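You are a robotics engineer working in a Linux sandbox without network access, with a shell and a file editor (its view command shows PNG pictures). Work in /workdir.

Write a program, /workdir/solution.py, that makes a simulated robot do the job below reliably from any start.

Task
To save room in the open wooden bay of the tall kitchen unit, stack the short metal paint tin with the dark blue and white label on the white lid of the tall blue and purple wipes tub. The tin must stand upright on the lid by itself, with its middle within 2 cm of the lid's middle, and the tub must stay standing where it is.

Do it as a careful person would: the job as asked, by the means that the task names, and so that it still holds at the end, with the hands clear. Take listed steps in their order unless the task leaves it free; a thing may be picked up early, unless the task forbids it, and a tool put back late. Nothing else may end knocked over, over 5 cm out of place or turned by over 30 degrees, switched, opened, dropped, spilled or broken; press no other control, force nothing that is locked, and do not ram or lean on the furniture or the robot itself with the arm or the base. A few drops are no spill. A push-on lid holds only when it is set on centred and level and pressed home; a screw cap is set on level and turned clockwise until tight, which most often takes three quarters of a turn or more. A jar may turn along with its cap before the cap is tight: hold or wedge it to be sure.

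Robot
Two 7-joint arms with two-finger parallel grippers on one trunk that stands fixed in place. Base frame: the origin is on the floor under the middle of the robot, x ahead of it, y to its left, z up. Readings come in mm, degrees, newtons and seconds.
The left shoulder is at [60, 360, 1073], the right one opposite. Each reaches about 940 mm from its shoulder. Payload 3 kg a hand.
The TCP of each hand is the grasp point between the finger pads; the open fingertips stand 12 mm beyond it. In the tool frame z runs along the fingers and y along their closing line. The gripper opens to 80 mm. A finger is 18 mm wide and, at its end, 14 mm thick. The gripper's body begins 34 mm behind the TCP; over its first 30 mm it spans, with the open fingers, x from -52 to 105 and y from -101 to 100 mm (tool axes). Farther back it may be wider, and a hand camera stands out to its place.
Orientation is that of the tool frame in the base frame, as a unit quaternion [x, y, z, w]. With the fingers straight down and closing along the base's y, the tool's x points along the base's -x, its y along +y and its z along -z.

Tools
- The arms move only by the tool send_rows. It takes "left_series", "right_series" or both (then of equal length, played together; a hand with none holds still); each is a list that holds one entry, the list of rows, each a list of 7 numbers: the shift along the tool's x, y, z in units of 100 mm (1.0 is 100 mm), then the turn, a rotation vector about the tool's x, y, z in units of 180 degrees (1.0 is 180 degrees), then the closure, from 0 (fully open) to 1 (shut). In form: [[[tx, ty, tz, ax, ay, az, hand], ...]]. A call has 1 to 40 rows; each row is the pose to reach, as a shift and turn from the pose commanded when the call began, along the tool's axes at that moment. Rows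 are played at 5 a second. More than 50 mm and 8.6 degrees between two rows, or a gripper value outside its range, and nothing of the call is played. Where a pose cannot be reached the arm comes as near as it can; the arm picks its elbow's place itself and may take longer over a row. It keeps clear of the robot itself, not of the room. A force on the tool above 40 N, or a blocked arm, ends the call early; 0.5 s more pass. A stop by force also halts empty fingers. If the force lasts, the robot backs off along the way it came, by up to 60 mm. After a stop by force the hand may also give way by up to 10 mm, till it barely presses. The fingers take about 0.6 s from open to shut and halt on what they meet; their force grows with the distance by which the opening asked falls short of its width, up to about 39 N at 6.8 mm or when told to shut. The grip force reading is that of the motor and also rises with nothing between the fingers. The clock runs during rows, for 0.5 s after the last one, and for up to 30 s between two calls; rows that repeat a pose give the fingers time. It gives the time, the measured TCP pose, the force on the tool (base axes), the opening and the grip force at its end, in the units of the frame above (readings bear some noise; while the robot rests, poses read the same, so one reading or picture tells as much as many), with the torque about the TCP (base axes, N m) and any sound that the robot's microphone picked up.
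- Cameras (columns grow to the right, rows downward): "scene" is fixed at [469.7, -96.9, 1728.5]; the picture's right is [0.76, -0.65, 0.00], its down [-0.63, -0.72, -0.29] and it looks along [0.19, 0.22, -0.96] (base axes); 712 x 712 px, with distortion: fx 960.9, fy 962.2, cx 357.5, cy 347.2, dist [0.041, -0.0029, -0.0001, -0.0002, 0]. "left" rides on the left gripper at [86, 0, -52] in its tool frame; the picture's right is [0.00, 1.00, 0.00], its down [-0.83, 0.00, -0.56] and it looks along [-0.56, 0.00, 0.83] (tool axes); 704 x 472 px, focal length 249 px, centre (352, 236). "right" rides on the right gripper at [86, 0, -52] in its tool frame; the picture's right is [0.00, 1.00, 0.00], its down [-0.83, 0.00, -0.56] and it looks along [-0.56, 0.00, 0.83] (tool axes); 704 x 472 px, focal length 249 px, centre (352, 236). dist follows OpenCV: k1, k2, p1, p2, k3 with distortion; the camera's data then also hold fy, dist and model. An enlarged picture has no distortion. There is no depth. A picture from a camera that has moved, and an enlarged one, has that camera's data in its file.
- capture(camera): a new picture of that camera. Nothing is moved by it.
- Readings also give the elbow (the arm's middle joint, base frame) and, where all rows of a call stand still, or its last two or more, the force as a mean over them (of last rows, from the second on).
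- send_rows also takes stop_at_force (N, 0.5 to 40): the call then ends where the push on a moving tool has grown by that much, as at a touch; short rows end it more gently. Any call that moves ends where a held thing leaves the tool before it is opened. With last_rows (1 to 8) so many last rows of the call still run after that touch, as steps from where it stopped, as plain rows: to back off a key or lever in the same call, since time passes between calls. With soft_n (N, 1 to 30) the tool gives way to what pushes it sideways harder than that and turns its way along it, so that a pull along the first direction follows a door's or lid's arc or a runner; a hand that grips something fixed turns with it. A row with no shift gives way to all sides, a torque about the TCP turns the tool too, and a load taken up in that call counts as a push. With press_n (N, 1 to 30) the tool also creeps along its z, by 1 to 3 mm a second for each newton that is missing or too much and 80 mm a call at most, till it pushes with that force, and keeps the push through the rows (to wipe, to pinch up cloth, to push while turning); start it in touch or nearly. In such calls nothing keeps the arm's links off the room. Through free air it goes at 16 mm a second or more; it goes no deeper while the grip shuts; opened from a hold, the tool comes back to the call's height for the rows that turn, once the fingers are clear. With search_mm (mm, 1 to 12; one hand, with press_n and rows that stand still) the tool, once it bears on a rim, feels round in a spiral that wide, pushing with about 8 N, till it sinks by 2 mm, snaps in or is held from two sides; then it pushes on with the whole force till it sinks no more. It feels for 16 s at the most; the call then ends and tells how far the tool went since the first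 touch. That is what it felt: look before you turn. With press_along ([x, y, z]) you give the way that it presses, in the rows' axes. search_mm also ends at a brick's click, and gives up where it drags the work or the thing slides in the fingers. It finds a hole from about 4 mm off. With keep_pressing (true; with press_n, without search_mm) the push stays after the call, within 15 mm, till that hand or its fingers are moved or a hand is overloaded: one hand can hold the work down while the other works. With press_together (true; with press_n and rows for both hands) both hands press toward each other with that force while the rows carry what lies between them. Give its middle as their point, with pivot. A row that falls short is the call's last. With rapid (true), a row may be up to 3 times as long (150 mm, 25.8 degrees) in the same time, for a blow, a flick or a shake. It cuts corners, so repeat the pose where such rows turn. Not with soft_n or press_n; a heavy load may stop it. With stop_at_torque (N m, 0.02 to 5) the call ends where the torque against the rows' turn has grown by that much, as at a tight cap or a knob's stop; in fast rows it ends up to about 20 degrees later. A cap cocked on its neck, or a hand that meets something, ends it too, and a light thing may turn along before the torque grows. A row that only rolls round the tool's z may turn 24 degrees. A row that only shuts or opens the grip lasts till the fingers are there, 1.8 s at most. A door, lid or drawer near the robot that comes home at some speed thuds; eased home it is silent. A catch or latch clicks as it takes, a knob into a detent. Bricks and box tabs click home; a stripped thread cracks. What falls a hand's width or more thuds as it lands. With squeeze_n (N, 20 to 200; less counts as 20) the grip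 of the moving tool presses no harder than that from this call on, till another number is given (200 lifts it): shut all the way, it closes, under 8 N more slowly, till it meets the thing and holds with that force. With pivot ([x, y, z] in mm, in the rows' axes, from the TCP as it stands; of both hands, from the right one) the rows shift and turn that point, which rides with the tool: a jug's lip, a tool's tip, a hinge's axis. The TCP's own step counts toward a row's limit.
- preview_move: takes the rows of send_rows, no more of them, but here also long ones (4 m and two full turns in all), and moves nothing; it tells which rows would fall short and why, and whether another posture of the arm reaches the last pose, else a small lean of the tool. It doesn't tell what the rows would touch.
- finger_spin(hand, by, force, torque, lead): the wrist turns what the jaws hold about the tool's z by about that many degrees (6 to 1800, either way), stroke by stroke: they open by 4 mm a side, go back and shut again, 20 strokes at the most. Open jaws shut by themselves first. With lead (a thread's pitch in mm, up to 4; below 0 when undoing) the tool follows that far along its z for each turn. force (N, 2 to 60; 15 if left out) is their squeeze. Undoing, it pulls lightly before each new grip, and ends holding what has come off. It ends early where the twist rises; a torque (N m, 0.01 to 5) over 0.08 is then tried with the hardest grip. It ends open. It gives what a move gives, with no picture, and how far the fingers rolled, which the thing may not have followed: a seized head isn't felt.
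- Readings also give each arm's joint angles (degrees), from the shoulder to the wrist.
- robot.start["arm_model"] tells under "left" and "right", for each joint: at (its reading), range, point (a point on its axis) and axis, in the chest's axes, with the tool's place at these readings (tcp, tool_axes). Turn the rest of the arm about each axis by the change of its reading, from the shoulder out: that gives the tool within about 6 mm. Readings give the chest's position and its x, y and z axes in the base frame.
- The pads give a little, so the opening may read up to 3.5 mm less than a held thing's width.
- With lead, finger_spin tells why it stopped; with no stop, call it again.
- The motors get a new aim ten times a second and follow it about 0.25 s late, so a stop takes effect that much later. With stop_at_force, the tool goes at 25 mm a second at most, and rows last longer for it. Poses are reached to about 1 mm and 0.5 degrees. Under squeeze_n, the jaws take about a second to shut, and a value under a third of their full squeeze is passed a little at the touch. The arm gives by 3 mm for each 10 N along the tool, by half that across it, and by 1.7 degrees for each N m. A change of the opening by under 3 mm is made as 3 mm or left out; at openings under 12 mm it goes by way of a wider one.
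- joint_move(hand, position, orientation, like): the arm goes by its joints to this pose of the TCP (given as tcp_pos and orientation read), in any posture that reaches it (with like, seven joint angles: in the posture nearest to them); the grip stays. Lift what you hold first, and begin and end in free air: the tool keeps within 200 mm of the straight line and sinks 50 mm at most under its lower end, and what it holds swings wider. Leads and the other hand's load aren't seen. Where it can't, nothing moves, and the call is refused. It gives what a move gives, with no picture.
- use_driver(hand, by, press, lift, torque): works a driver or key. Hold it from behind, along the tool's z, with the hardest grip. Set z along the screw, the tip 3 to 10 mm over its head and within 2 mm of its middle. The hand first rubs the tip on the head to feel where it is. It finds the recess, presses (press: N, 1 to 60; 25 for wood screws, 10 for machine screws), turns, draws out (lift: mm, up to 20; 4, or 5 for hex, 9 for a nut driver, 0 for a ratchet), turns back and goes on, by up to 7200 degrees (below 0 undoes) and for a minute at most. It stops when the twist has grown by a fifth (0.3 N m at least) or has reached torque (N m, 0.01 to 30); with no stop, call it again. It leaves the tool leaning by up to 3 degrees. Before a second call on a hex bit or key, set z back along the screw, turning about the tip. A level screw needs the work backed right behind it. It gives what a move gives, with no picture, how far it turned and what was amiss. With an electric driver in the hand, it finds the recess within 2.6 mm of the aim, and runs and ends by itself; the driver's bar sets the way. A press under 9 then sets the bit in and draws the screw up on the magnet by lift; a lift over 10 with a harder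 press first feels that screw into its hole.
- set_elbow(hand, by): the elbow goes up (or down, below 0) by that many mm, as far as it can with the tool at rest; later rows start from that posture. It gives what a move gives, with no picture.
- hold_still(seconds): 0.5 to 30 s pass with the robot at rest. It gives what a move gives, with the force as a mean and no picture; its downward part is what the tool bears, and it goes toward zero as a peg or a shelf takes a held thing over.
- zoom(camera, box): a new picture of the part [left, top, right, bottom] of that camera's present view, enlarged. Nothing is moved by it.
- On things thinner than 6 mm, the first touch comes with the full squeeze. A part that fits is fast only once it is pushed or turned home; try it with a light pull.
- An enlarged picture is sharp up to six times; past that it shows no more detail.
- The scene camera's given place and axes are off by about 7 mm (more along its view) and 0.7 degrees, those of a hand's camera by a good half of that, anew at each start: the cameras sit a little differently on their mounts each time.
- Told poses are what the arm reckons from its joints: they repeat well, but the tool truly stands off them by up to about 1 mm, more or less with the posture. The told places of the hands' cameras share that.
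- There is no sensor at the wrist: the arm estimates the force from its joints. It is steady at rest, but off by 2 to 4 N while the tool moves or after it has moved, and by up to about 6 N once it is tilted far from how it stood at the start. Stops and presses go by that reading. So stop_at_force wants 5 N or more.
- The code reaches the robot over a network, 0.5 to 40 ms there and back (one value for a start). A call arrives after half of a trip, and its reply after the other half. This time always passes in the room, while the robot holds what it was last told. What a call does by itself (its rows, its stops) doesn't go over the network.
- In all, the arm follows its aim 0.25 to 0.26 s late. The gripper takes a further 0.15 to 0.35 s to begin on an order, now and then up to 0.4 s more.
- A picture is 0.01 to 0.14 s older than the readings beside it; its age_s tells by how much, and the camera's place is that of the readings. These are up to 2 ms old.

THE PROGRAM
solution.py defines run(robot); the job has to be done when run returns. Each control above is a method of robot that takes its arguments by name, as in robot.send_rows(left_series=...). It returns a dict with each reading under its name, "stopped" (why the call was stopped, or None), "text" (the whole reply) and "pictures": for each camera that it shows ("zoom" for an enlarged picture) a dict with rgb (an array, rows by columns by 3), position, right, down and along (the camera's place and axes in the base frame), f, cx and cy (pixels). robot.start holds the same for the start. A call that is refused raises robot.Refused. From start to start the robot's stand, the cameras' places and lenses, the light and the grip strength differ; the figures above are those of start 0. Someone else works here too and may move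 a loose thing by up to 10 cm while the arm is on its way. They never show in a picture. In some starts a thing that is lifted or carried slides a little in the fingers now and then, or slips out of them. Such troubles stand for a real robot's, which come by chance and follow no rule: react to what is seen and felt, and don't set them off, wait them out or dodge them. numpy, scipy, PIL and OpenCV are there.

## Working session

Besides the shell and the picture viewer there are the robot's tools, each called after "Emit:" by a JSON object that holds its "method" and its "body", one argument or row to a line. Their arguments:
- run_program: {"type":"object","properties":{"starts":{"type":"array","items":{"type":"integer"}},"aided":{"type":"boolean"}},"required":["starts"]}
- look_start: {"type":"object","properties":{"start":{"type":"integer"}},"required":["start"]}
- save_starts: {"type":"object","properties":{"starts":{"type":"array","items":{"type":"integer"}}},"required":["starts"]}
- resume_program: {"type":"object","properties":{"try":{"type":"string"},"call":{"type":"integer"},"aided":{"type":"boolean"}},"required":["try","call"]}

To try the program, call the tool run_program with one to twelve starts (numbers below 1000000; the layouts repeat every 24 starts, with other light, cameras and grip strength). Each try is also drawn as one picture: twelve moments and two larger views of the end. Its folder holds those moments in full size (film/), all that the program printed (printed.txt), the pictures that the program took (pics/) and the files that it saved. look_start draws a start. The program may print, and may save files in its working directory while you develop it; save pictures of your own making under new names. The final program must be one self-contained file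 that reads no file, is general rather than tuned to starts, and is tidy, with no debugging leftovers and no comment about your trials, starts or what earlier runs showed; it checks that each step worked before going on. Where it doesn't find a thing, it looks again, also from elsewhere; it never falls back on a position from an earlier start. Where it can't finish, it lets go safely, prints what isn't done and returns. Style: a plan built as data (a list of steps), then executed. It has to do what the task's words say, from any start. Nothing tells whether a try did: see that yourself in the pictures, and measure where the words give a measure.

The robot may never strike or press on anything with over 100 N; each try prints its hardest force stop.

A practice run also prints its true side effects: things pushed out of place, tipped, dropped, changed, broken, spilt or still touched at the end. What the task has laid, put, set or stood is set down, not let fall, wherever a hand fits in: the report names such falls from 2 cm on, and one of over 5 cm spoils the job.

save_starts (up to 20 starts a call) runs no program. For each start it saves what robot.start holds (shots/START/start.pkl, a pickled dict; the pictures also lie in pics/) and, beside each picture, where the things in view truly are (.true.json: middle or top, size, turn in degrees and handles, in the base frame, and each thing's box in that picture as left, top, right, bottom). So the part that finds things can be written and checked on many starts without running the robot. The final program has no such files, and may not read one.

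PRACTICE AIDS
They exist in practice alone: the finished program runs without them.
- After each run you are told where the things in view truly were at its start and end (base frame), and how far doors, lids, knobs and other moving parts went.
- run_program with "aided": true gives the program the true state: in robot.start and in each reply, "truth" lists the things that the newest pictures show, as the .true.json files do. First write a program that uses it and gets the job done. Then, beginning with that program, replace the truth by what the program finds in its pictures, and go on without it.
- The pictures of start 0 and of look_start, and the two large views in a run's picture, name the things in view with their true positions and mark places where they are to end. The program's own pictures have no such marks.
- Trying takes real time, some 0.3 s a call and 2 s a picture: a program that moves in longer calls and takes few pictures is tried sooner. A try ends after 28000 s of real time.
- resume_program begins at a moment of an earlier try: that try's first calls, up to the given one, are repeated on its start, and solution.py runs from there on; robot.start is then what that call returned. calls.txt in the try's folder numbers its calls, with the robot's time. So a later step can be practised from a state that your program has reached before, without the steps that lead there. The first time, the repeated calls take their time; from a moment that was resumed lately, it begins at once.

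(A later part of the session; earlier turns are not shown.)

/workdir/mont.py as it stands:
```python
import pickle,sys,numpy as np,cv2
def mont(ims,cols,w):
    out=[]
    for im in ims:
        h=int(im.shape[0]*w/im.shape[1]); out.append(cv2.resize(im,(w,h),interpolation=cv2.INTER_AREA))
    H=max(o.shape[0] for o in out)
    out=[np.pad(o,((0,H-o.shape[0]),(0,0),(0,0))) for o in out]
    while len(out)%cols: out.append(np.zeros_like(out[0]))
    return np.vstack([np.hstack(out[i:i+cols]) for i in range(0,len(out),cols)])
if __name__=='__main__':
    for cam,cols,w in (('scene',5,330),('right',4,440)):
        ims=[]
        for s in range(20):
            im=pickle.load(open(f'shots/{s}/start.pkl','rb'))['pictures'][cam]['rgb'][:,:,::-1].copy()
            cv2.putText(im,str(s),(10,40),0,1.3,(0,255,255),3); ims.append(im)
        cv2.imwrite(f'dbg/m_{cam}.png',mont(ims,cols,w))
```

Emit:
{"method": "run_program", "body": {
  "starts": [112,113,114,115,116,117,118,119,120,121,122,123]
}}

```text
start 112: the program ran to its end; ended at 28 s after 23 calls; force stops 0; side effects: none; picture: runs/011_start112/film.png
truly, at the start (base frame, mm): touch up paint tin middle [660.0, -25.0, 786.0], turned 0.0 degrees; wipes tub middle [670.0, 80.0, 835.0], turned -110.0 degrees
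truly, at the end (base frame, mm): touch up paint tin middle [670.0, 81.0, 956.0], turned 0.0 degrees; wipes tub middle [670.0, 80.0, 835.0], turned -110.0 degrees; tape roll middle [670.0, -150.0, 766.0], turned 0.0 degrees; edging coil middle [700.0, -310.0, 760.0], turned 0.0 degrees
truly, parts that move: oven base door turns from 0 (shut) to 105 (open) degrees: 0 at the start, 0 to 0 on the way, 0 at the end
The tin stands upright on the lid, 0.8 mm from its middle.

start 113: the program ran to its end; ended at 28 s after 23 calls; force stops 0; side effects: none; picture: runs/011_start113/film.png
truly, at the start (base frame, mm): touch up paint tin middle [660.0, -25.0, 786.0], turned 0.0 degrees; wipes tub middle [670.0, 80.0, 835.0], turned -110.0 degrees; tape roll middle [670.0, -150.0, 766.0], turned 0.0 degrees; edging coil middle [700.0, -310.0, 760.0], turned 0.0 degrees
truly, at the end (base frame, mm): touch up paint tin middle [672.0, 81.0, 956.0], turned 0.0 degrees; wipes tub middle [670.0, 80.0, 835.0], turned -110.0 degrees; tape roll middle [670.0, -150.0, 766.0], turned 0.0 degrees; mitre glue pot middle [830.0, -200.0, 792.0], turned 0.0 degrees; edging coil middle [700.0, -310.0, 760.0], turned 0.0 degrees
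truly, parts that move: oven base door turns from 0 (shut) to 105 (open) degrees: 0 at the start, 0 to 0 on the way, 0 at the end
The tin stands upright on the lid, 1.2 mm from its middle.

start 114: the program ran to its end; ended at 47 s after 38 calls; force stops 0; side effects: none; picture: runs/011_start114/film.png
truly, at the start (base frame, mm): touch up paint tin middle [660.0, -25.0, 786.0], turned 0.0 degrees; wipes tub middle [670.0, 80.0, 835.0], turned -110.0 degrees; tape roll middle [670.0, -150.0, 766.0], turned 0.0 degrees; edging coil middle [700.0, -310.0, 760.0], turned 0.0 degrees; mitre glue pot middle [830.0, -200.0, 792.0], turned 0.0 degrees
truly, at the end (base frame, mm): touch up paint tin middle [671.0, 81.0, 956.0], turned 0.0 degrees; wipes tub middle [670.0, 80.0, 835.0], turned -110.0 degrees; tape roll middle [670.0, -150.0, 766.0], turned 0.0 degrees; mitre glue pot middle [830.0, -200.0, 792.0], turned 0.0 degrees; edging coil middle [700.0, -310.0, 760.0], turned 0.0 degrees
truly, parts that move: oven base door turns from 0 (shut) to 105 (open) degrees: 0 at the start, 0 to 0 on the way, 0 at the end
lift the tin: stopped in row 5 (right hand): the held thing left the tool; the commanded pose is now the measured one
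The tin stands upright on the lid, 0.5 mm from its middle.

start 115: the program ran to its end; ended at 28 s after 23 calls; force stops 0; side effects: none; picture: runs/011_start115/film.png
truly, at the start (base frame, mm): touch up paint tin middle [660.0, -25.0, 786.0], turned 0.0 degrees; wipes tub middle [670.0, 80.0, 835.0], turned -110.0 degrees; tape roll middle [670.0, -150.0, 766.0], turned 0.0 degrees
truly, at the end (base frame, mm): touch up paint tin middle [671.0, 84.0, 956.0], turned 1.0 degrees; wipes tub middle [670.0, 80.0, 835.0], turned -110.0 degrees; tape roll middle [670.0, -150.0, 766.0], turned 0.0 degrees; mitre glue pot middle [830.0, -200.0, 792.0], turned 0.0 degrees; edging coil middle [700.0, -310.0, 760.0], turned 0.0 degrees
truly, parts that move: oven base door turns from 0 (shut) to 105 (open) degrees: 0 at the start, 0 to 0 on the way, 0 at the end
The tin stands upright on the lid, 2.2 mm from its middle.

start 116: the program ran to its end; ended at 29 s after 23 calls; force stops 0; side effects: none; picture: runs/011_start116/film.png
truly, at the start (base frame, mm): touch up paint tin middle [660.0, -25.0, 786.0], turned 0.0 degrees; wipes tub middle [670.0, 80.0, 835.0], turned -110.0 degrees; tape roll middle [670.0, -150.0, 766.0], turned 0.0 degrees; edging coil middle [700.0, -310.0, 760.0], turned 0.0 degrees
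truly, at the end (base frame, mm): touch up paint tin middle [672.0, 82.0, 956.0], turned 0.0 degrees; wipes tub middle [670.0, 80.0, 835.0], turned -110.0 degrees; tape roll middle [670.0, -150.0, 766.0], turned 0.0 degrees; mitre glue pot middle [830.0, -200.0, 792.0], turned 0.0 degrees; edging coil middle [700.0, -310.0, 760.0], turned 0.0 degrees
truly, parts that move: oven base door turns from 0 (shut) to 105 (open) degrees: 0 at the start, 0 to 0 on the way, 0 at the end
The tin stands upright on the lid, 1.0 mm from its middle.

start 117: the program ran to its end; ended at 28 s after 23 calls; force stops 0; side effects: none; picture: runs/011_start117/film.png
truly, at the start (base frame, mm): touch up paint tin middle [710.0, -75.0, 786.0], turned 0.0 degrees; wipes tub middle [720.0, 30.0, 835.0], turned -110.0 degrees
truly, at the end (base frame, mm): touch up paint tin middle [721.0, 32.0, 956.0], turned 0.0 degrees; wipes tub middle [720.0, 30.0, 835.0], turned -110.0 degrees; tape roll middle [720.0, -200.0, 766.0], turned 0.0 degrees; mitre glue pot middle [880.0, -250.0, 792.0], turned 0.0 degrees; edging coil middle [750.0, -360.0, 760.0], turned 0.0 degrees
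truly, parts that move: oven base door turns from 0 (shut) to 105 (open) degrees: 0 at the start, 0 to 0 on the way, 0 at the end
The tin stands upright on the lid, 1.5 mm from its middle.

start 118: the program ran to its end; ended at 27 s after 23 calls; force stops 0; side effects: none; picture: runs/011_start118/film.png
truly, at the start (base frame, mm): touch up paint tin middle [660.0, -25.0, 786.0], turned 0.0 degrees; wipes tub middle [670.0, 80.0, 835.0], turned -110.0 degrees; tape roll middle [670.0, -150.0, 766.0], turned 0.0 degrees; edging coil middle [700.0, -310.0, 760.0], turned 0.0 degrees
truly, at the end (base frame, mm): touch up paint tin middle [671.0, 82.0, 956.0], turned -1.0 degrees; wipes tub middle [670.0, 80.0, 835.0], turned -110.0 degrees; tape roll middle [670.0, -150.0, 766.0], turned 0.0 degrees; mitre glue pot middle [830.0, -200.0, 792.0], turned 0.0 degrees; edging coil middle [700.0, -310.0, 760.0], turned 0.0 degrees
truly, parts that move: oven base door turns from 0 (shut) to 105 (open) degrees: 0 at the start, 0 to 0 on the way, 0 at the end
The tin stands upright on the lid, 1.0 mm from its middle.

start 119: the program ran to its end; ended at 27 s after 23 calls; force stops 0; side effects: none; picture: runs/011_start119/film.png
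truly, at the start (base frame, mm): touch up paint tin middle [660.0, -25.0, 786.0], turned 0.0 degrees; wipes tub middle [670.0, 80.0, 835.0], turned -110.0 degrees; tape roll middle [670.0, -150.0, 766.0], turned 0.0 degrees; edging coil middle [700.0, -310.0, 760.0], turned 0.0 degrees; mitre glue pot middle [830.0, -200.0, 792.0], turned 0.0 degrees
truly, at the end (base frame, mm): touch up paint tin middle [671.0, 81.0, 956.0], turned 0.0 degrees; wipes tub middle [670.0, 80.0, 835.0], turned -110.0 degrees; tape roll middle [670.0, -150.0, 766.0], turned 0.0 degrees; edging coil middle [700.0, -310.0, 760.0], turned 0.0 degrees
truly, parts that move: oven base door turns from 0 (shut) to 105 (open) degrees: 0 at the start, 0 to 0 on the way, 0 at the end
The tin stands upright on the lid, 0.2 mm from its middle.

start 120: the program ran to its end; ended at 28 s after 23 calls; force stops 0; side effects: none; picture: runs/011_start120/film.png
truly, at the start (base frame, mm): touch up paint tin middle [710.0, -25.0, 786.0], turned 0.0 degrees; wipes tub middle [720.0, 80.0, 835.0], turned -110.0 degrees; edging coil middle [750.0, -310.0, 760.0], turned 0.0 degrees; tape roll middle [720.0, -150.0, 766.0], turned 0.0 degrees; mitre glue pot middle [880.0, -200.0, 792.0], turned 0.0 degrees
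truly, at the end (base frame, mm): touch up paint tin middle [721.0, 82.0, 956.0], turned 0.0 degrees; wipes tub middle [720.0, 80.0, 835.0], turned -110.0 degrees; tape roll middle [720.0, -150.0, 766.0], turned 0.0 degrees; mitre glue pot middle [880.0, -200.0, 792.0], turned 0.0 degrees; edging coil middle [750.0, -310.0, 760.0], turned 0.0 degrees
truly, parts that move: oven base door turns from 0 (shut) to 105 (open) degrees: 0 at the start, 0 to 0 on the way, 0 at the end
The tin stands upright on the lid, 1.8 mm from its middle.

start 121: the program ran to its end; ended at 28 s after 23 calls; force stops 0; side effects: none; picture: runs/011_start121/film.png
truly, at the start (base frame, mm): touch up paint tin middle [660.0, -75.0, 786.0], turned 0.0 degrees; wipes tub middle [670.0, 30.0, 835.0], turned -110.0 degrees
truly, at the end (base frame, mm): touch up paint tin middle [671.0, 30.0, 956.0], turned 0.0 degrees; wipes tub middle [670.0, 30.0, 835.0], turned -110.0 degrees; tape roll middle [670.0, -200.0, 766.0], turned 0.0 degrees; mitre glue pot middle [830.0, -250.0, 792.0], turned 0.0 degrees; edging coil middle [700.0, -360.0, 760.0], turned 0.0 degrees
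truly, parts that move: oven base door turns from 0 (shut) to 105 (open) degrees: 0 at the start, 0 to 0 on the way, 0 at the end
The tin stands upright on the lid, 0.5 mm from its middle.

start 122: the program ran to its end; ended at 28 s after 23 calls; force stops 0; side effects: none; picture: runs/011_start122/film.png
truly, at the start (base frame, mm): touch up paint tin middle [660.0, -25.0, 786.0], turned 0.0 degrees; wipes tub middle [670.0, 80.0, 835.0], turned -110.0 degrees; tape roll middle [670.0, -150.0, 766.0], turned 0.0 degrees
truly, at the end (base frame, mm): touch up paint tin middle [670.0, 82.0, 956.0], turned 0.0 degrees; wipes tub middle [670.0, 80.0, 835.0], turned -110.0 degrees; tape roll middle [670.0, -150.0, 766.0], turned 0.0 degrees; edging coil middle [700.0, -310.0, 760.0], turned 0.0 degrees
truly, parts that move: oven base door turns from 0 (shut) to 105 (open) degrees: 0 at the start, 0 to 0 on the way, 0 at the end
The tin stands upright on the lid, 0.7 mm from its middle.

start 123: the program ran to its end; ended at 29 s after 23 calls; force stops 0; side effects: none; picture: runs/011_start123/film.png
truly, at the start (base frame, mm): touch up paint tin middle [710.0, -25.0, 786.0], turned 0.0 degrees; wipes tub middle [720.0, 80.0, 835.0], turned -110.0 degrees; tape roll middle [720.0, -150.0, 766.0], turned 0.0 degrees; edging coil middle [750.0, -310.0, 760.0], turned 0.0 degrees
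truly, at the end (base frame, mm): touch up paint tin middle [720.0, 81.0, 956.0], turned 0.0 degrees; wipes tub middle [720.0, 80.0, 835.0], turned -110.0 degrees; tape roll middle [720.0, -150.0, 766.0], turned 0.0 degrees; mitre glue pot middle [880.0, -200.0, 792.0], turned 0.0 degrees; edging coil middle [750.0, -310.0, 760.0], turned 0.0 degrees
truly, parts that move: oven base door turns from 0 (shut) to 105 (open) degrees: 0 at the start, 0 to 0 on the way, 0 at the end
The tin stands upright on the lid, 0.9 mm from its middle.
```

```bash
cd /workdir; ls; wc -l vis.py ctl.py; cat build.sh; cat dev_tail.py
```

```text
build.sh
ctl.py
dbg
dev_tail.py
explore1.py
explore2.py
fing.py
geo.py
mont.py
pics
runs
shots
showlog.py
solution.py
start0
summ.py
tune.py
tvis.py
unwrap.py
v1.py
vis.py
  229 vis.py
  388 ctl.py
  617 total
#!/bin/sh
# build.sh [extra dev files...]
cat vis.py ctl.py "$@" > solution.py && python3 -c "import solution"


# ---- dev harness
import pickle as _pk
_run=run
class _Proxy:
    def __init__(s,r): s._r=r; s.start=r.start; s.Refused=r.Refused; s.log=[]; s.q=dict(r.start); s.T={}; s.tag='start'; s.f=open('log.txt','w'); s.note(r.start)
    def note(s,r):
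        s.q={**s.q,**r}
        T=r.get('truth') or []
        for t in (T['things'] if isinstance(T,dict) else T): s.T[t['name']]=t
        if r.get('pictures'): s.log.append((s.tag,s.q))
    def __getattr__(s,n):
        def call(**k):
            r=getattr(s._r,n)(**k); s.note(r)
            if n=='send_rows': print('   ',r['time'],r['right_tcp_pos'],r['right_ft_force'],r['right_grip_width'],r['right_joint angles'],(r['stopped'] or '')[:70],file=s.f)
            return r
        return call
def _wrap(name,fn):
    def step(job):
        P=job.robot; P.tag=name
        try: fn(job)
        finally:
            f=lambda c: c and (c.middle.round(1).tolist(),c.axis.round(2).tolist(),round(c.score,2))
            print(name,'tin',f(job.tin),'tub',f(job.tub),'TRUE',[(t['centre'],t['tilt'],t['yaw']) for n,t in P.T.items() if 'tin' in n or 'tub' in n],file=P.f)
    return step
PLAN[:]=[(s[0],_wrap(s[0],s[1]),*s[2:]) for s in PLAN]
def _prelude(P): pass
def run(robot):
    P=_Proxy(robot)
    try:
        _prelude(P); P.start=dict(P.q); _run(P)
    finally:
        P.f.close(); _pk.dump(P.log,open('log.pkl','wb'))
```

```bash
cd /workdir; cat vis.py
```

```text
from collections import namedtuple

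import cv2
import numpy as np
from scipy.spatial.transform import Rotation

UP = np.array([0.0, 0.0, 1.0])

# The two things, in mm. Heights are measured from the foot.
TIN_RADIUS, TIN_HEIGHT = 35.0, 72.0
TIN_LABEL_RADIUS = 34.5
TIN_DARK_BANDS = ((7.6, 20.4), (48.9, 66.0))
TUB_RADIUS, TUB_HEIGHT = 44.0, 170.0
TUB_LABEL_RADIUS = 42.0
TUB_LABEL = (16.0, 138.4)

# Edges of one fully open fingertip in the tool frame; the other is its mirror image.
PAD_EDGES = np.array([
    [(7.7, 49.4, 8.4), (7.7, 48.8, -6.5)], [(7.7, 48.8, -6.7), (7.7, 39.6, -6.9)],
    [(7.7, 48.8, -6.5), (-10.3, 48.4, -6.4)], [(-10.3, 48.4, -6.4), (-10.3, 40.7, -6.4)],
    [(7.7, 54.5, 8.8), (7.7, 54.4, -6.8)], [(7.7, 54.5, 8.7), (7.7, 39.0, 8.4)]])

Cylinder = namedtuple("Cylinder", "middle axis score")


def unit(v):
    return v / np.maximum(np.linalg.norm(v, axis=-1, keepdims=True), 1e-9)


def grid(*axes):
    return np.stack(np.meshgrid(*axes, indexing="ij"), -1).reshape(-1, len(axes))


def soft(contrast, half):
    """Squash a contrast into -1..1, so that no single strong edge rules a fit."""
    return contrast / (np.abs(contrast) + half)


def maximise(score, start, spread, widths, count=250):
    """Cross-entropy search for the best score(candidates, width), with ever finer widths."""
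    random = np.random.default_rng(0)
    mean, cover = np.array(start, float), np.diag(np.square(spread, dtype=float))
    for width in np.repeat(widths, 3):
        tries = random.multivariate_normal(mean, cover, count)
        best = tries[np.argsort(score(tries, width))[-count // 10:]]
        cover = 0.25 * cover + (best - mean).T @ (best - mean) / len(best)
        mean = best.mean(0)
    return mean, float(score(mean[None], widths[-1])[0])


class View:
    """A picture together with the place of its camera."""

    def __init__(self, picture):
        self.rgb = np.asarray(picture["rgb"])
        self.tones = cv2.GaussianBlur(np.log(self.rgb.astype(np.float32) + 8), (0, 0), 0.7)
        self.position = np.array(picture["position"], float)
        self.axes = np.array([picture["right"], picture["down"], picture["along"]], float)
        self.focal = picture["f"]
        self.centre = np.array([picture["cx"], picture["cy"]])

    def pixels(self, seen):
        """Pixels of points that are given in the camera's axes."""
        return self.centre + self.focal * seen[..., :2] / np.maximum(seen[..., 2:], 1.0)

    def at_pixels(self, pixels):
        """Logarithmic colours for an N x K array of pixels; NaN outside the picture."""
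        return cv2.remap(self.tones, pixels.astype(np.float32), None, cv2.INTER_LINEAR,
                         borderValue=(np.nan,) * 3)

    def at(self, points):
        return self.at_pixels(self.pixels((points - self.position) @ self.axes.T))

    def ray(self, pixel):
        return unit(np.append((pixel - self.centre) / self.focal, 1.0) @ self.axes)


def fit_mount(shots):
    """Place and roll of the hand camera on the tool, from the open fingertips in its pictures."""
    edges = np.concatenate([PAD_EDGES, PAD_EDGES * (1, -1, 1)])
    share = np.linspace(0.12, 0.88, 7)[:, None, None]
    points = (edges[:, 0] + share * (edges[:, 1] - edges[:, 0])).reshape(-1, 3)
    ends = np.tile(edges[:, 1], (len(share), 1))

    def score(mounts, width):
        rolls = Rotation.from_euler("z", mounts[:, 3:], degrees=True).as_matrix()
        total = 0.0
        for view, tool in shots:
            axes = (rolls @ view.axes @ tool).transpose(0, 2, 1)
            here, end = (view.pixels((p - mounts[:, None, :3]) @ axes) for p in (points, ends))
            across = width * unit(end - here)[..., ::-1] * (1, -1)
            step = np.nan_to_num(view.at_pixels(here + across) - view.at_pixels(here - across))
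            total += soft(np.linalg.norm(step, axis=-1), 0.5).mean(1)
        return total / len(shots)

    span = np.arange(-12.0, 12.1)
    mounts = grid(span, span, span, [0.0]) + (86.0, 0.0, -52.0, 0.0)
    return maximise(score, mounts[score(mounts, 2.5).argmax()], (1, 1, 1, 0.5), (2, 1, 1))


class Probe:
    """Reads a view at places on a batch of cylinders.

    A place is (turn, radius, height): turn is 0 facing the camera and +-1 on the outline.
    """

    def __init__(self, view, feet, axes, radius, width):
        self.view, self.feet, self.axes = view, feet[:, None], axes[:, None]
        sight = view.position - self.feet
        level = sight - self.axes * np.sum(sight * self.axes, -1, keepdims=True)
        self.front = unit(level)
        self.side = np.cross(self.axes, self.front)
        self.arc = np.arccos(radius / np.maximum(np.linalg.norm(level, axis=-1), radius))
        self.gap = np.maximum(width, np.linalg.norm(sight, axis=-1) / view.focal)

    def at(self, turn, radius, height):
        angle = self.arc * turn
        return self.view.at(self.feet + self.axes * (height + 0 * angle)[..., None]
                            + self.front * (radius * np.cos(angle))[..., None]
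                            + self.side * (radius * np.sin(angle))[..., None])

    def upward(self, turn, radius, height):
        """Change of colour from just under a ring to just over it."""
        return np.nan_to_num(self.at(turn, radius, height + 1.3 * self.gap)
                             - self.at(turn, radius, height - 1.3 * self.gap))

    def outward(self, turn, radius, height):
        """Change of colour from just inside the outline to just outside it."""
        return np.nan_to_num(self.at(turn, radius + self.gap, height)
                             - self.at(turn, radius - self.gap, height))


def tin_evidence(view, middles, axes, width):
    """How well a view shows the tin's two dark bands, its outline and its rim at these poses."""
    probe = Probe(view, middles - axes * TIN_HEIGHT / 2, axes, TIN_LABEL_RADIUS, width)
    turn, height = grid(np.linspace(-0.8, 0.8, 9), np.ravel(TIN_DARK_BANDS)).T
    lighter = probe.upward(turn, TIN_LABEL_RADIUS, height).mean(-1) * np.tile((-1, 1), len(turn) // 2)
    rings = soft(lighter, 0.3).reshape(len(middles), -1, 4).mean(1)
    turn, height = grid((-1, 1), (10, 14, 18, 51, 55, 59, 63)).T
    sides = soft(np.abs(probe.outward(turn, TIN_LABEL_RADIUS, height)).max(-1), 0.3)
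    sides = sides.reshape(len(middles), 2, -1).mean(2)
    turn = np.outer((-1, 1), np.linspace(1.0, 2.1, 6)).ravel()
    rim = soft(np.abs(probe.outward(turn, TIN_RADIUS, TIN_HEIGHT)).max(-1), 0.3).mean(1)
    return 0.4 * rings.mean(1) + 0.15 * rings.min(1) + 0.15 * (sides.mean(1) + sides.min(1) + rim)


def blueness(tones):
    return tones[..., 2] - (tones[..., 0] + tones[..., 1]) / 2


def tub_evidence(view, middles, axes, width):
    """How well a view shows the edges of the tub's blue and purple label at these poses."""
    probe = Probe(view, middles - axes * TUB_HEIGHT / 2, axes, TUB_LABEL_RADIUS, width)
    turn = np.linspace(-0.85, 0.85, 11)
    lower = blueness(probe.upward(turn, TUB_LABEL_RADIUS, TUB_LABEL[0]))
    upper = -blueness(probe.upward(turn, TUB_LABEL_RADIUS, TUB_LABEL[1]))
    height = np.linspace(TUB_LABEL[0] + 6, TUB_LABEL[1] - 6, 11)
    sides = [-blueness(probe.outward(np.full(11, turn), TUB_LABEL_RADIUS, height)) for turn in (-1, 1)]
    return soft(np.hstack([lower, upper, *sides]), 0.3).mean(1)


def upright(evidence, views):
    """Score function for the middles of a thing that stands upright in all the views."""
    def score(middles, width):
        axes = np.broadcast_to(UP, middles.shape)
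        return np.mean([evidence(view, middles, axes, width) for view in views], 0)
    return score


def peaks(candidates, scores, count, apart):
    """The best few candidates that lie apart from each other."""
    found = []
    for _ in range(count):
        found.append(candidates[scores.argmax()])
        scores = np.where(np.linalg.norm(candidates - found[-1], axis=1) < apart, -np.inf, scores)
    return found


def fit_upright(evidence, views, seeds, spread=6.0):
    score = upright(evidence, views)
    fits = [maximise(score, seed, [spread] * 3, (0.6 * spread, 2, 1.3, 0.8)) for seed in seeds]
    middle, quality = max(fits, key=lambda fit: fit[1])
    return Cylinder(middle, UP, quality)


def find_tub(views):
    """Try the tub's model along the sight lines of the largest blue patches."""
    view, score, seeds = views[-1], upright(tub_evidence, views), []
    blue = cv2.GaussianBlur(blueness(view.tones), (0, 0), 2)
    for share in (0.45, 0.7):
        _, _, stats, centres = cv2.connectedComponentsWithStats(np.uint8(blue >= share * blue.max()))
        for patch in 1 + np.argsort(-stats[1:, cv2.CC_STAT_AREA])[:3]:
            beside = np.arange(-24.0, 25.0, 8.0)
            steps = grid(np.geomspace(110, 1500, 60), beside, beside)
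            middles = view.position + steps @ [view.ray(centres[patch]), *view.axes[:2]]
            seeds.append(middles[score(middles, 7).argmax()])
    seeds = np.array(seeds)
    return fit_upright(tub_evidence, views, peaks(seeds, score(seeds, 7), 2, 20), 8.0)


def find_standing(evidence, views, around, reach):
    """Search the level of a given middle for an upright thing."""
    span = np.arange(-reach, reach + 1, 4.0)
    middles = around + grid(span, span, [0.0])
    return fit_upright(evidence, views, peaks(middles, upright(evidence, views)(middles, 3), 4, 12), 3.0)


def fit_tilted_tin(views, middle, axis, spread=5.0):
    """Refine both the place and the lean of the tin."""
    across = np.linalg.svd(axis[None])[2][1:]

    def axes(poses):
        return unit(axis + np.radians(poses[..., 3:]) @ across)

    def score(poses, width):
        return np.mean([tin_evidence(view, poses[:, :3], axes(poses), width) for view in views], 0)

    pose, quality = maximise(score, [*middle, 0, 0], [spread] * 5, (0.7 * spread, 2, 1.3, 0.8, 0.8), 400)
    return Cylinder(pose[:3], axes(pose), quality)


def find_held_tin(view, pose, before):
    """Find the tin between the fingers, where it may have slid or swung since it was seen before."""
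    slides = grid(np.arange(-18.0, 19.0, 3.0), np.arange(-32.0, 33.0, 8.0), np.arange(-9.0, 31.0, 3.0))
    swings = Rotation.from_euler("y", slides[:, 1:2], degrees=True)
    middles = pose.position + (swings.apply(before.middle) + slides * (1, 0, 1)) @ pose.axes.T
    axes = swings.apply(before.axis) @ pose.axes.T
    best = tin_evidence(view, middles, axes, 2.5).argmax()
    return fit_tilted_tin([view], middles[best], axes[best], 3.0)
```

```bash
cd /workdir; cat ctl.py
```

```text
# ---------------------------------------------------------------- the arm

Pose = namedtuple("Pose", "position axes")


class Setback(Exception):
    """A step did not have the result that it should have."""


def shifted(pose, by):
    return Pose(pose.position + by, pose.axes)


def backed_off(pose, distance):
    return shifted(pose, -distance * pose.axes[:, 2])


def heading(degrees):
    return np.array([np.cos(np.radians(degrees)), np.sin(np.radians(degrees)), 0.0])


def leaning(toward, lean, axis=UP):
    """Tool axes with the fingers against an axis, then leant over to the camera's side, `toward`."""
    cos, sin = np.cos(np.radians(lean)), np.sin(np.radians(lean))
    x, z = toward * cos - axis * sin, -toward * sin - axis * cos
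    return np.column_stack([x, np.cross(z, x), z])


def level_distance(a, b):
    return float(np.linalg.norm((a - b)[:2]))


class Hand:
    """The right arm with its gripper and camera."""

    def __init__(self, robot):
        self.robot = robot
        self.readings = robot.start
        self.closure = 0.0
        self.mount_shots = []
        self.mount = None

    @property
    def pose(self):
        return Pose(np.array(self.readings["right_tcp_pos"], float),
                    Rotation.from_quat(self.readings["right_orientation"]).as_matrix())

    @property
    def width(self):
        return self.readings["right_grip_width"]

    def rows(self, poses):
        here = self.pose
        return [[*((pose.position - here.position) @ here.axes / 100).tolist(),
                 *(Rotation.from_matrix(here.axes.T @ pose.axes).as_rotvec() / np.pi).tolist(),
                 self.closure] for pose in poses]

    def reaches(self, *poses):
        try:
            return "fall short" not in self.robot.preview_move(right_series=[self.rows(poses)])["text"]
        except self.robot.Refused:
            return False

    def try_move(self, *goals, step=30.0, **options):
        """Go through the goals on straight lines; returns why the arm stopped early, or None."""
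        poses = []
        for start, goal in zip((self.pose, *goals), goals):
            shift = goal.position - start.position
            turn = Rotation.from_matrix(goal.axes @ start.axes.T).as_rotvec(degrees=True)
            count = int(np.ceil(max(np.linalg.norm(shift) / step, np.linalg.norm(turn) / 7, 1)))
            poses += [Pose(start.position + share * shift,
                           Rotation.from_rotvec(share * turn, degrees=True).as_matrix() @ start.axes)
                      for share in np.arange(1, count + 1) / count]
        for first in range(0, len(poses), 24):
            self.readings = self.robot.send_rows(right_series=[self.rows(poses[first:first + 24])], **options)
            if self.readings["stopped"]:
                return self.readings["stopped"]
        return None

    def move(self, *goals, **options):
        stopped = self.try_move(*goals, **options)
        if stopped:
            raise Setback(stopped)
        if np.linalg.norm(self.pose.position - goals[-1].position) > 6:
            raise Setback("the arm fell short")

    def set_grip(self, closure):
        self.closure = closure
        self.readings = self.robot.send_rows(right_series=[[[0.0] * 6 + [closure]] * 2])

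    def view(self, picture):
        """The view of a picture just taken, corrected for how the camera sits on its mount."""
        view, pose = View(picture), self.pose
        if self.width > FULLY_OPEN and len(self.mount_shots) < 3:
            self.mount_shots.append((View(picture), pose.axes))
            self.mount, _ = fit_mount(self.mount_shots)
        if self.mount is not None:
            view.position = pose.position + pose.axes @ self.mount[:3]
            view.axes = Rotation.from_euler("z", self.mount[3], degrees=True).as_matrix() @ view.axes
        return view

    def look(self):
        return self.view(self.robot.capture(camera="right")["pictures"]["right"])


# ---------------------------------------------------------------- the job

FULLY_OPEN = 79.0
SURE, LIKELY = 0.38, 0.27     # fit scores: to find a thing anew, to confirm it where it is expected
OPEN_SIDE = -90.0             # heading from the tub into the bay, the side of the working arm
BACK_OFF = 65.0               # from the grip to where the fingers are clear of the tin
OVER_LID = 18.0               # gap under the tin while it is carried over the lid
LOW_THINGS = 35.0             # height kept free for what else lies on the shelf
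CENTRED = 12.0                # largest accepted distance between the middles of tin and lid

# Where to look from: TCP from the tub's middle, heading of the camera's side, lean.
OUTLOOKS = [
    [((-95, -115, 175), -160, 10), ((-10, -165, 180), -90, 18)],
    [((-70, -230, 200), -175, 5), ((50, -240, 220), -110, 8)],
]

# Points on and in the gripper's body and the wrist, in the tool frame.
HAND_POINTS = np.vstack([
    grid(np.linspace(-52, 105, 12), np.linspace(-101, 101, 15), (-34, -55, -75, -100)),
    grid(np.linspace(-60, 60, 7), np.linspace(-60, 60, 7), (-130, -160, -200, -250))])


class Job:
    """What is known of the bay, and the steps that act on it."""

    def __init__(self, robot):
        self.robot = robot
        self.hand = Hand(robot)
        self.tub = self.tin = None
        self.left_limit = None    # the hand stays short of the tub's far side, where the wall may be
        self.grasp = None         # pose in which the tin is taken
        self.in_hand = None       # the held tin in the tool frame
        self.way_up = []          # poses from the grasp to the carrying height

    @property
    def shelf(self):
        return self.tub.middle[2] - TUB_HEIGHT / 2

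    @property
    def goal(self):
        """Middle of the tin when it stands centred on the lid."""
        return self.tub.middle + UP * (TUB_HEIGHT + TIN_HEIGHT) / 2

    def room(self, pose):
        """Least gap between hand and tub, wall or shelf, at a pose and on the way back from it."""
        points = np.vstack([HAND_POINTS @ pose.axes.T + backed_off(pose, back).position
                            for back in (0, BACK_OFF / 2, BACK_OFF)])
        off = points - self.tub.middle
        to_tub = np.maximum(np.hypot(off[:, 0], off[:, 1]) - TUB_RADIUS, off[:, 2] - TUB_HEIGHT / 2)
        return min(to_tub.min(), self.left_limit - points[:, 1].max(),
                   points[:, 2].min() - self.shelf - LOW_THINGS)

    def confirm_tub(self, views):
        """Measure the tub again, wherever it stands now; tells whether it was seen."""
        tub = fit_upright(tub_evidence, views, [self.tub.middle])
        if tub.score < SURE:
            tub = find_standing(tub_evidence, views, self.tub.middle, 130)
        if tub.score >= SURE:
            self.tub = tub
        return tub.score >= SURE

    def holds_tin(self, view):
        """Check the hold by the opening and by sight, and note how the tin sits in the fingers."""
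        if self.in_hand is None or abs(self.hand.width - 2 * TIN_RADIUS) > 5:
            return False
        pose = self.hand.pose
        tin = find_held_tin(view, pose, self.in_hand)
        if tin.score < LIKELY:
            return False
        self.note_hold(tin)
        return True

    def note_hold(self, tin):
        pose = self.hand.pose
        self.tin = tin
        self.in_hand = Cylinder((tin.middle - pose.position) @ pose.axes, tin.axis @ pose.axes, tin.score)

    def placing_pose(self):
        """Pose that stands the held tin on the lid's middle, with the hand on the open side."""
        lean = np.degrees(np.arctan2(-self.in_hand.axis[0], -self.in_hand.axis[2]))
        for extra in (0, 3, 6):
            axes = leaning(heading(OPEN_SIDE), lean + extra)
            pose = Pose(self.goal - axes @ self.in_hand.middle, axes)
            if self.room(pose) > 0:
                return pose
        raise Setback("there is no room for the hand over the lid")

    def lower_onto(self, pose):
        """Come down to a pose till the held tin is felt to stand."""
        for beyond in (6, 6, 9, 12):
            stopped = self.hand.try_move(shifted(pose, -beyond * UP), step=2.0, stop_at_force=5)
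            if stopped and "force" not in stopped:
                raise Setback(stopped)
            if stopped and self.hand.pose.position[2] < pose.position[2] + 5:
                return
        raise Setback("the tin did not come to rest at the expected height")

    def locate_tub(self):
        if self.hand.width < FULLY_OPEN:
            self.hand.set_grip(0.0)
        for camera in ("right", "scene", "left"):
            picture = self.robot.capture(camera=camera)["pictures"][camera]
            tub = find_tub([self.hand.view(picture) if camera == "right" else View(picture)])
            if tub.score >= SURE:
                self.tub = tub
                return
        self.hand.move(shifted(self.hand.pose, np.array([-25.0, 0.0, 10.0])))
        raise Setback("the tub is not in sight")

    def survey(self):
        for outlook in OUTLOOKS:
            views = []
            for offset, side, lean in outlook:
                self.hand.move(Pose(self.tub.middle + offset, leaning(heading(side), lean)))
                views.append(self.hand.look())
            if not (self.confirm_tub(views) or self.confirm_tub(views[-1:])):
                continue
            self.left_limit = max(self.left_limit or -np.inf, self.tub.middle[1] + TUB_RADIUS)
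            on_shelf = self.goal - UP * TUB_HEIGHT + 120 * heading(OPEN_SIDE)
            for around, reach in ((self.goal, 44), (on_shelf, 260), (on_shelf + 30 * UP, 260)):
                self.tin = find_standing(tin_evidence, views, around, reach)
                if self.tin.score >= SURE:
                    return
        raise Setback("tin and tub are not both seen standing")

    def choose_grasp(self):
        options = []
        for side, lean in grid(np.arange(-180, -29, 10), (18, 23, 28)):
            depth = min(18, (30 - TIN_RADIUS * np.sin(np.radians(lean))) / np.cos(np.radians(lean)))
            pose = Pose(self.tin.middle + UP * (TIN_HEIGHT / 2 - depth), leaning(heading(side), lean))
            room = self.room(pose)
            if room > -2:
                options.append((min(room, 8) - 0.03 * abs(side - OPEN_SIDE) - 0.1 * lean, pose))
        for _, pose in sorted(options, key=lambda option: -option[0]):
            if self.hand.reaches(backed_off(pose, BACK_OFF), pose):
                self.grasp = pose
                return
        raise Setback("no clear grasp of the tin is in reach")

    def line_up(self):
        hover = backed_off(self.grasp, BACK_OFF)
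        above = backed_off(hover, max(self.goal[2] - hover.position[2], 0))
        self.hand.move(*([above] if self.hand.reaches(above) else []), hover)
        view = self.hand.look()
        tin = fit_upright(tin_evidence, [view], [self.tin.middle], 4.0)
        change = tin.middle - self.tin.middle
        if tin.score < LIKELY or np.linalg.norm(change) > 10:
            raise Setback("the tin is no longer where it was seen")
        self.tin, self.grasp = tin, shifted(self.grasp, change)
        self.confirm_tub([view])
        if self.room(self.grasp) < -5:
            raise Setback("there is no longer room for the grasp")
        self.hand.move(backed_off(self.grasp, BACK_OFF - 15))

    def grip(self):
        self.hand.move(self.grasp, stop_at_force=9)
        self.hand.set_grip(1.0)
        if abs(self.hand.width - 2 * TIN_RADIUS) > 3.5:
            raise Setback(f"the jaws closed to {self.hand.width:.0f} mm, which is not the tin's width")
        self.note_hold(self.tin)

    def lift(self):
        """Rise beside the tub, drawing off it and in from the shelf's edge."""
        start, off = self.hand.pose, self.tin.middle - self.goal
        rise, distance = OVER_LID - off[2], np.hypot(off[0], off[1])
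        self.way_up = [start]
        if distance < TUB_RADIUS:
            self.way_up.append(shifted(start, rise * UP))
        else:
            bearing = (np.degrees(np.arctan2(off[1], off[0])) + 270) % 360 - 270
            touching = TUB_RADIUS + TIN_RADIUS
            first = (bearing, max(distance, touching + 8), LOW_THINGS + 5)
            last = (max(bearing, OPEN_SIDE + 12), touching + 28, rise)
            for angle, radius, height in np.linspace(first, last, 4):
                self.way_up.append(shifted(start, radius * heading(angle) - off * (1, 1, 0) + height * UP))
        self.hand.move(*self.way_up[1:], step=20.0)
        if not self.holds_tin(self.hand.look()):
            raise Setback("the tin is not in the fingers")

    def carry(self):
        """Bring the tin over the lid, correcting till one picture shows it centred there."""
        for _ in range(4):
            over = shifted(self.placing_pose(), OVER_LID * UP)
            lacking = over.position[2] - self.hand.pose.position[2]
            if lacking > 4:
                self.hand.move(shifted(self.hand.pose, lacking * UP), step=15.0)
            self.hand.move(over, step=15.0)
            view = self.hand.look()
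            if not self.holds_tin(view):
                raise Setback("the tin is not in the fingers")
            if not self.confirm_tub([view]):
                raise Setback("the tub is no longer seen")
            if level_distance(self.tin.middle, self.goal) < 4:
                return
        raise Setback("the tin does not stay centred over the lid")

    def set_down(self):
        self.lower_onto(shifted(self.hand.pose, self.goal - self.tin.middle))
        if not self.holds_tin(self.hand.look()) or np.linalg.norm(self.tin.middle - self.goal) > CENTRED:
            raise Setback("the tin is not seen resting on the lid's middle")

    def let_go(self):
        self.hand.set_grip(0.0)
        if self.hand.width < FULLY_OPEN:
            self.hand.set_grip(0.0)
        if self.hand.width < 2 * TIN_RADIUS + 5:
            raise Setback("the jaws did not open")
        self.in_hand = None
        self.hand.move(backed_off(self.hand.pose, BACK_OFF), step=12.0)

    def check_stack(self):
        views = [self.hand.look()]
        self.hand.move(shifted(self.hand.pose, np.array([-40.0, -110.0, 30.0])))
        views.append(self.hand.look())
        if not self.confirm_tub(views):
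            raise Setback("the tub is not seen standing")
        self.tin = find_standing(tin_evidence, views, self.goal, 44)
        if self.tin.score < SURE or abs(self.tin.middle[2] - self.goal[2]) > 8:
            raise Setback("the tin is not seen standing on the lid")
        off = level_distance(self.tin.middle, self.goal)
        if off > CENTRED:
            raise Setback(f"the tin stands {off:.0f} mm off the lid's middle")
        print(f"The tin stands upright on the lid, {off:.1f} mm from its middle.")

    def put_back(self):
        """Stand the held tin on the lid if it is over it, else where it was taken from."""
        if level_distance(self.tin.middle, self.goal) < TUB_RADIUS / 2:
            self.lower_onto(shifted(self.hand.pose, UP * (self.goal - self.tin.middle)))
            return
        start, height = self.way_up[0], self.hand.pose.position[2]
        way_down = [pose for pose in self.way_up[:0:-1] if pose.position[2] < height + OVER_LID]
        if way_down:
            self.hand.move(*way_down, step=20.0)
        self.hand.try_move(shifted(start, -5 * UP), step=3.0, stop_at_force=7)

    def recover(self):
        """Leave the hand empty, open and clear of things, with the tin set down if it was held."""
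        try:
            if self.in_hand is not None and self.holds_tin(self.hand.look()):
                self.put_back()
        except Setback as setback:
            print(f"put the tin down: {setback}")
        self.in_hand = None
        self.hand.set_grip(0.0)
        if self.grasp is not None:
            self.grasp = None
            clear = backed_off(self.hand.pose, BACK_OFF)
            self.hand.try_move(backed_off(clear, max(self.goal[2] - clear.position[2], 0)), step=15.0)


PLAN = [
    ("locate the tub", Job.locate_tub),
    ("survey the bay", Job.survey),
    ("choose a grasp", Job.choose_grasp),
    ("line up over the tin", Job.line_up),
    ("grip the tin", Job.grip),
    ("lift the tin", Job.lift),
    ("carry it over the lid", Job.carry),
    ("set it down on the lid", Job.set_down),
    ("let go", Job.let_go),
    ("draw back and check the stack", Job.check_stack),
]
MOST_SETBACKS = 10


def run(robot):
    """Execute the plan; after a setback, free the hand and go on from a fresh look at the bay."""
    job, index, setbacks = Job(robot), 0, 0
    while index < len(PLAN):
        name, step = PLAN[index]
        try:
            step(job)
            index += 1
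        except (Setback, robot.Refused) as setback:
            print(f"{name}: {setback}")
            job.recover()
            setbacks += 1
            if setbacks == MOST_SETBACKS:
                print(f"Not done: the tin is not stacked on the tub's middle; gave up at '{name}'.")
                return
            index = 0 if job.tub is None else 1
```

```bash
cd /workdir; cmp solution.py v1.py && echo same; cat explore2.py; cat showlog.py; cat summ.py; ls runs; cat shots/0/*.true.json 2>/dev/null | head -60; ls shots/0 shots/0/pics
```

```text
same
import pickle
import numpy as np
from scipy.spatial.transform import Rotation as R

def orient(az, lean):
    a, l = np.radians([az, lean])
    d = np.array([np.cos(a), np.sin(a), 0]); up = np.array([0, 0, 1.])
    z = -(up*np.cos(l) + d*np.sin(l)); x = d*np.cos(l) - up*np.sin(l)
    return np.column_stack([x, np.cross(z, x), z])
TIN='touch up paint tin'
def run(robot):
    st = {'r': robot.start, 'g': 0.0, 'T': {}}
    log = []; f=open('log.txt','w')
    def note(tag, r):
        st['r'] = {**st['r'], **r}
        for t in (r.get('truth') or {}).get('things', []) if isinstance(r.get('truth'), dict) else r.get('truth') or []:
            o=st['T'].get(t['name'])
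            if o and (t['name']!=TIN or st['g']==0) and np.linalg.norm(np.subtract(o['centre'],t['centre']))>4: print('MOVED',tag,t['name'],o['centre'],t['centre'],t['yaw'])
            st['T'][t['name']] = t
        q = st['r']
        print(tag, q['time'], q['right_tcp_pos'], q['right_ft_force'], q['right_grip_width'], q['right_grasp_force'], r['stopped'],
              [(t['centre'], t['tilt']) for n, t in st['T'].items() if 'tin' in n or 'tub' in n], file=f)
        log.append((tag, r))
    def move(tag, p, M, g=None, step=30, **kw):
        p0 = np.array(st['r']['right_tcp_pos']); M0 = R.from_quat(st['r']['right_orientation']).as_matrix()
        t = M0.T@(np.array(p)-p0); w = R.from_matrix(M0.T@M).as_rotvec()
        n = int(max(1, np.ceil(np.linalg.norm(t)/step), np.ceil(np.degrees(np.linalg.norm(w))/7)))
        if g is not None: st['g'] = g
        rows = [[*(t*k/n/100), *(w*k/n/np.pi), st['g']] for k in range(1, n+1)]
        r = robot.send_rows(right_series=[[list(map(float, x)) for x in rows]], **kw); note(tag, r); return r
    def cap(tag, cams=('right',)):
        for c in cams: note(tag+'_'+c, robot.capture(camera=c))
    note('start', robot.start)
    tin = lambda: np.array(st['T'][TIN]['centre'])
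    tub = lambda: np.array(st['T']['wipes tub']['centre'])
    tcp = lambda: np.array(st['r']['right_tcp_pos'])
    M = orient(-90, 18)
    def lost(tag):
        off=tcp()-tin()
        if np.linalg.norm(off-[0,0,18])>2.5 or st['T'][TIN]['tilt']: print('SLIP',tag,'tcp',(tcp()-t0).round(),'tin',tin()-t0,'tilt',st['T'][TIN]['tilt'],st['r']['right_grip_width'])
        return np.linalg.norm(off)>45 or st['r']['right_grip_width']<60
    t0=tin()
    for k in range(3):
        move('survey', tin()*[1,1,0]+[-20, -50, 1016], M, g=0); cap('survey')
        if st['T'][TIN]['tilt']>10 or tin()[2]<700: cap('lost',('scene','left')); break
        move('hover', tin()+[0, -8, 70], M); cap('hover')
        move('down', tin()+[0, 0, 18], M, stop_at_force=8)
        move('shut', tcp(), M, g=1)
        if k==0: print('F',st['r']['right_grasp_force'])
        move('lift2', tcp()*[1,1,0]+[0, 0, 990], M, step=20)
        if lost('lift'): continue
        cap('lift2')
        off = tcp()-tin()
        move('over', tub()+off+[0, 0, 85+36+15], M, step=20)
        if lost('over'): move('up', tcp()-M[:, 2]*70, M,g=0); continue
        cap('over')
        move('set', tub()+off+[0, 0, 85+36-6], M, step=2, stop_at_force=5)
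        lost('set')
        p = tcp()
        move('open', p, M, g=0)
        move('up', p-M[:, 2]*70, M); cap('up')
        break
    f.close()
    pickle.dump(log, open('log.pkl', 'wb'))
import pickle,sys,cv2
from mont import mont
log=pickle.load(open(sys.argv[1]+'/log.pkl','rb'))
ims=[]
for i in map(int,sys.argv[2].split(',')):
    tag,r=log[i]; p=r['pictures']; p=p.get('right') or list(p.values())[0]
    im=p['rgb'][:,:,::-1].copy(); cv2.putText(im,f'{i} {tag}',(10,30),0,.8,(0,255,255),2); ims.append(im)
cv2.imwrite('dbg/a.png',mont(ims,int(sys.argv[3]),int(sys.argv[4])))
import pickle,json,sys,glob,os
import numpy as np, cv2
S=sorted(int(s) for s in os.listdir('shots'))
for s in S:
    th={}
    vis={}
    for c in ('scene','left','right'):
        for t in json.load(open(f'shots/{s}/pics/000_{c}.true.json'))['things']:
            th[t['name']]=t; vis.setdefault(t['name'],'');vis[t['name']]+=c[0]
    print(s,' | '.join(f"{n[:9]} {t['centre']} {t['size']} {t['yaw']} {vis[n]}" for n,t in th.items()))
003_start0
004_start1
004_start11
004_start16
004_start2
004_start21
004_start3
004_start4
004_start5
004_start6
004_start7
004_start8
004_start9
005_start10
005_start12
005_start13
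005_start14
005_start15
005_start16
005_start17
005_start18
005_start19
005_start20
005_start21
005_start8
006_start22
006_start23
006_start24
006_start25
006_start26
006_start27
006_start28
006_start29
006_start30
006_start31
006_start32
006_start33
007_start14
007_start15
007_start31
008_start0
009_start0
009_start15
009_start16
009_start31
010_start100
010_start101
010_start102
010_start103
010_start104
010_start105
010_start106
010_start107
010_start108
010_start109
010_start110
010_start111
011_start112
011_start113
011_start114
011_start115
011_start116
011_start117
011_start118
011_start119
011_start120
011_start121
011_start122
011_start123
shots/0:
pics
start.pkl

shots/0/pics:
000_left.json
000_left.png
000_left.true.json
000_right.json
000_right.png
000_right.true.json
000_scene.json
000_scene.png
000_scene.true.json
```

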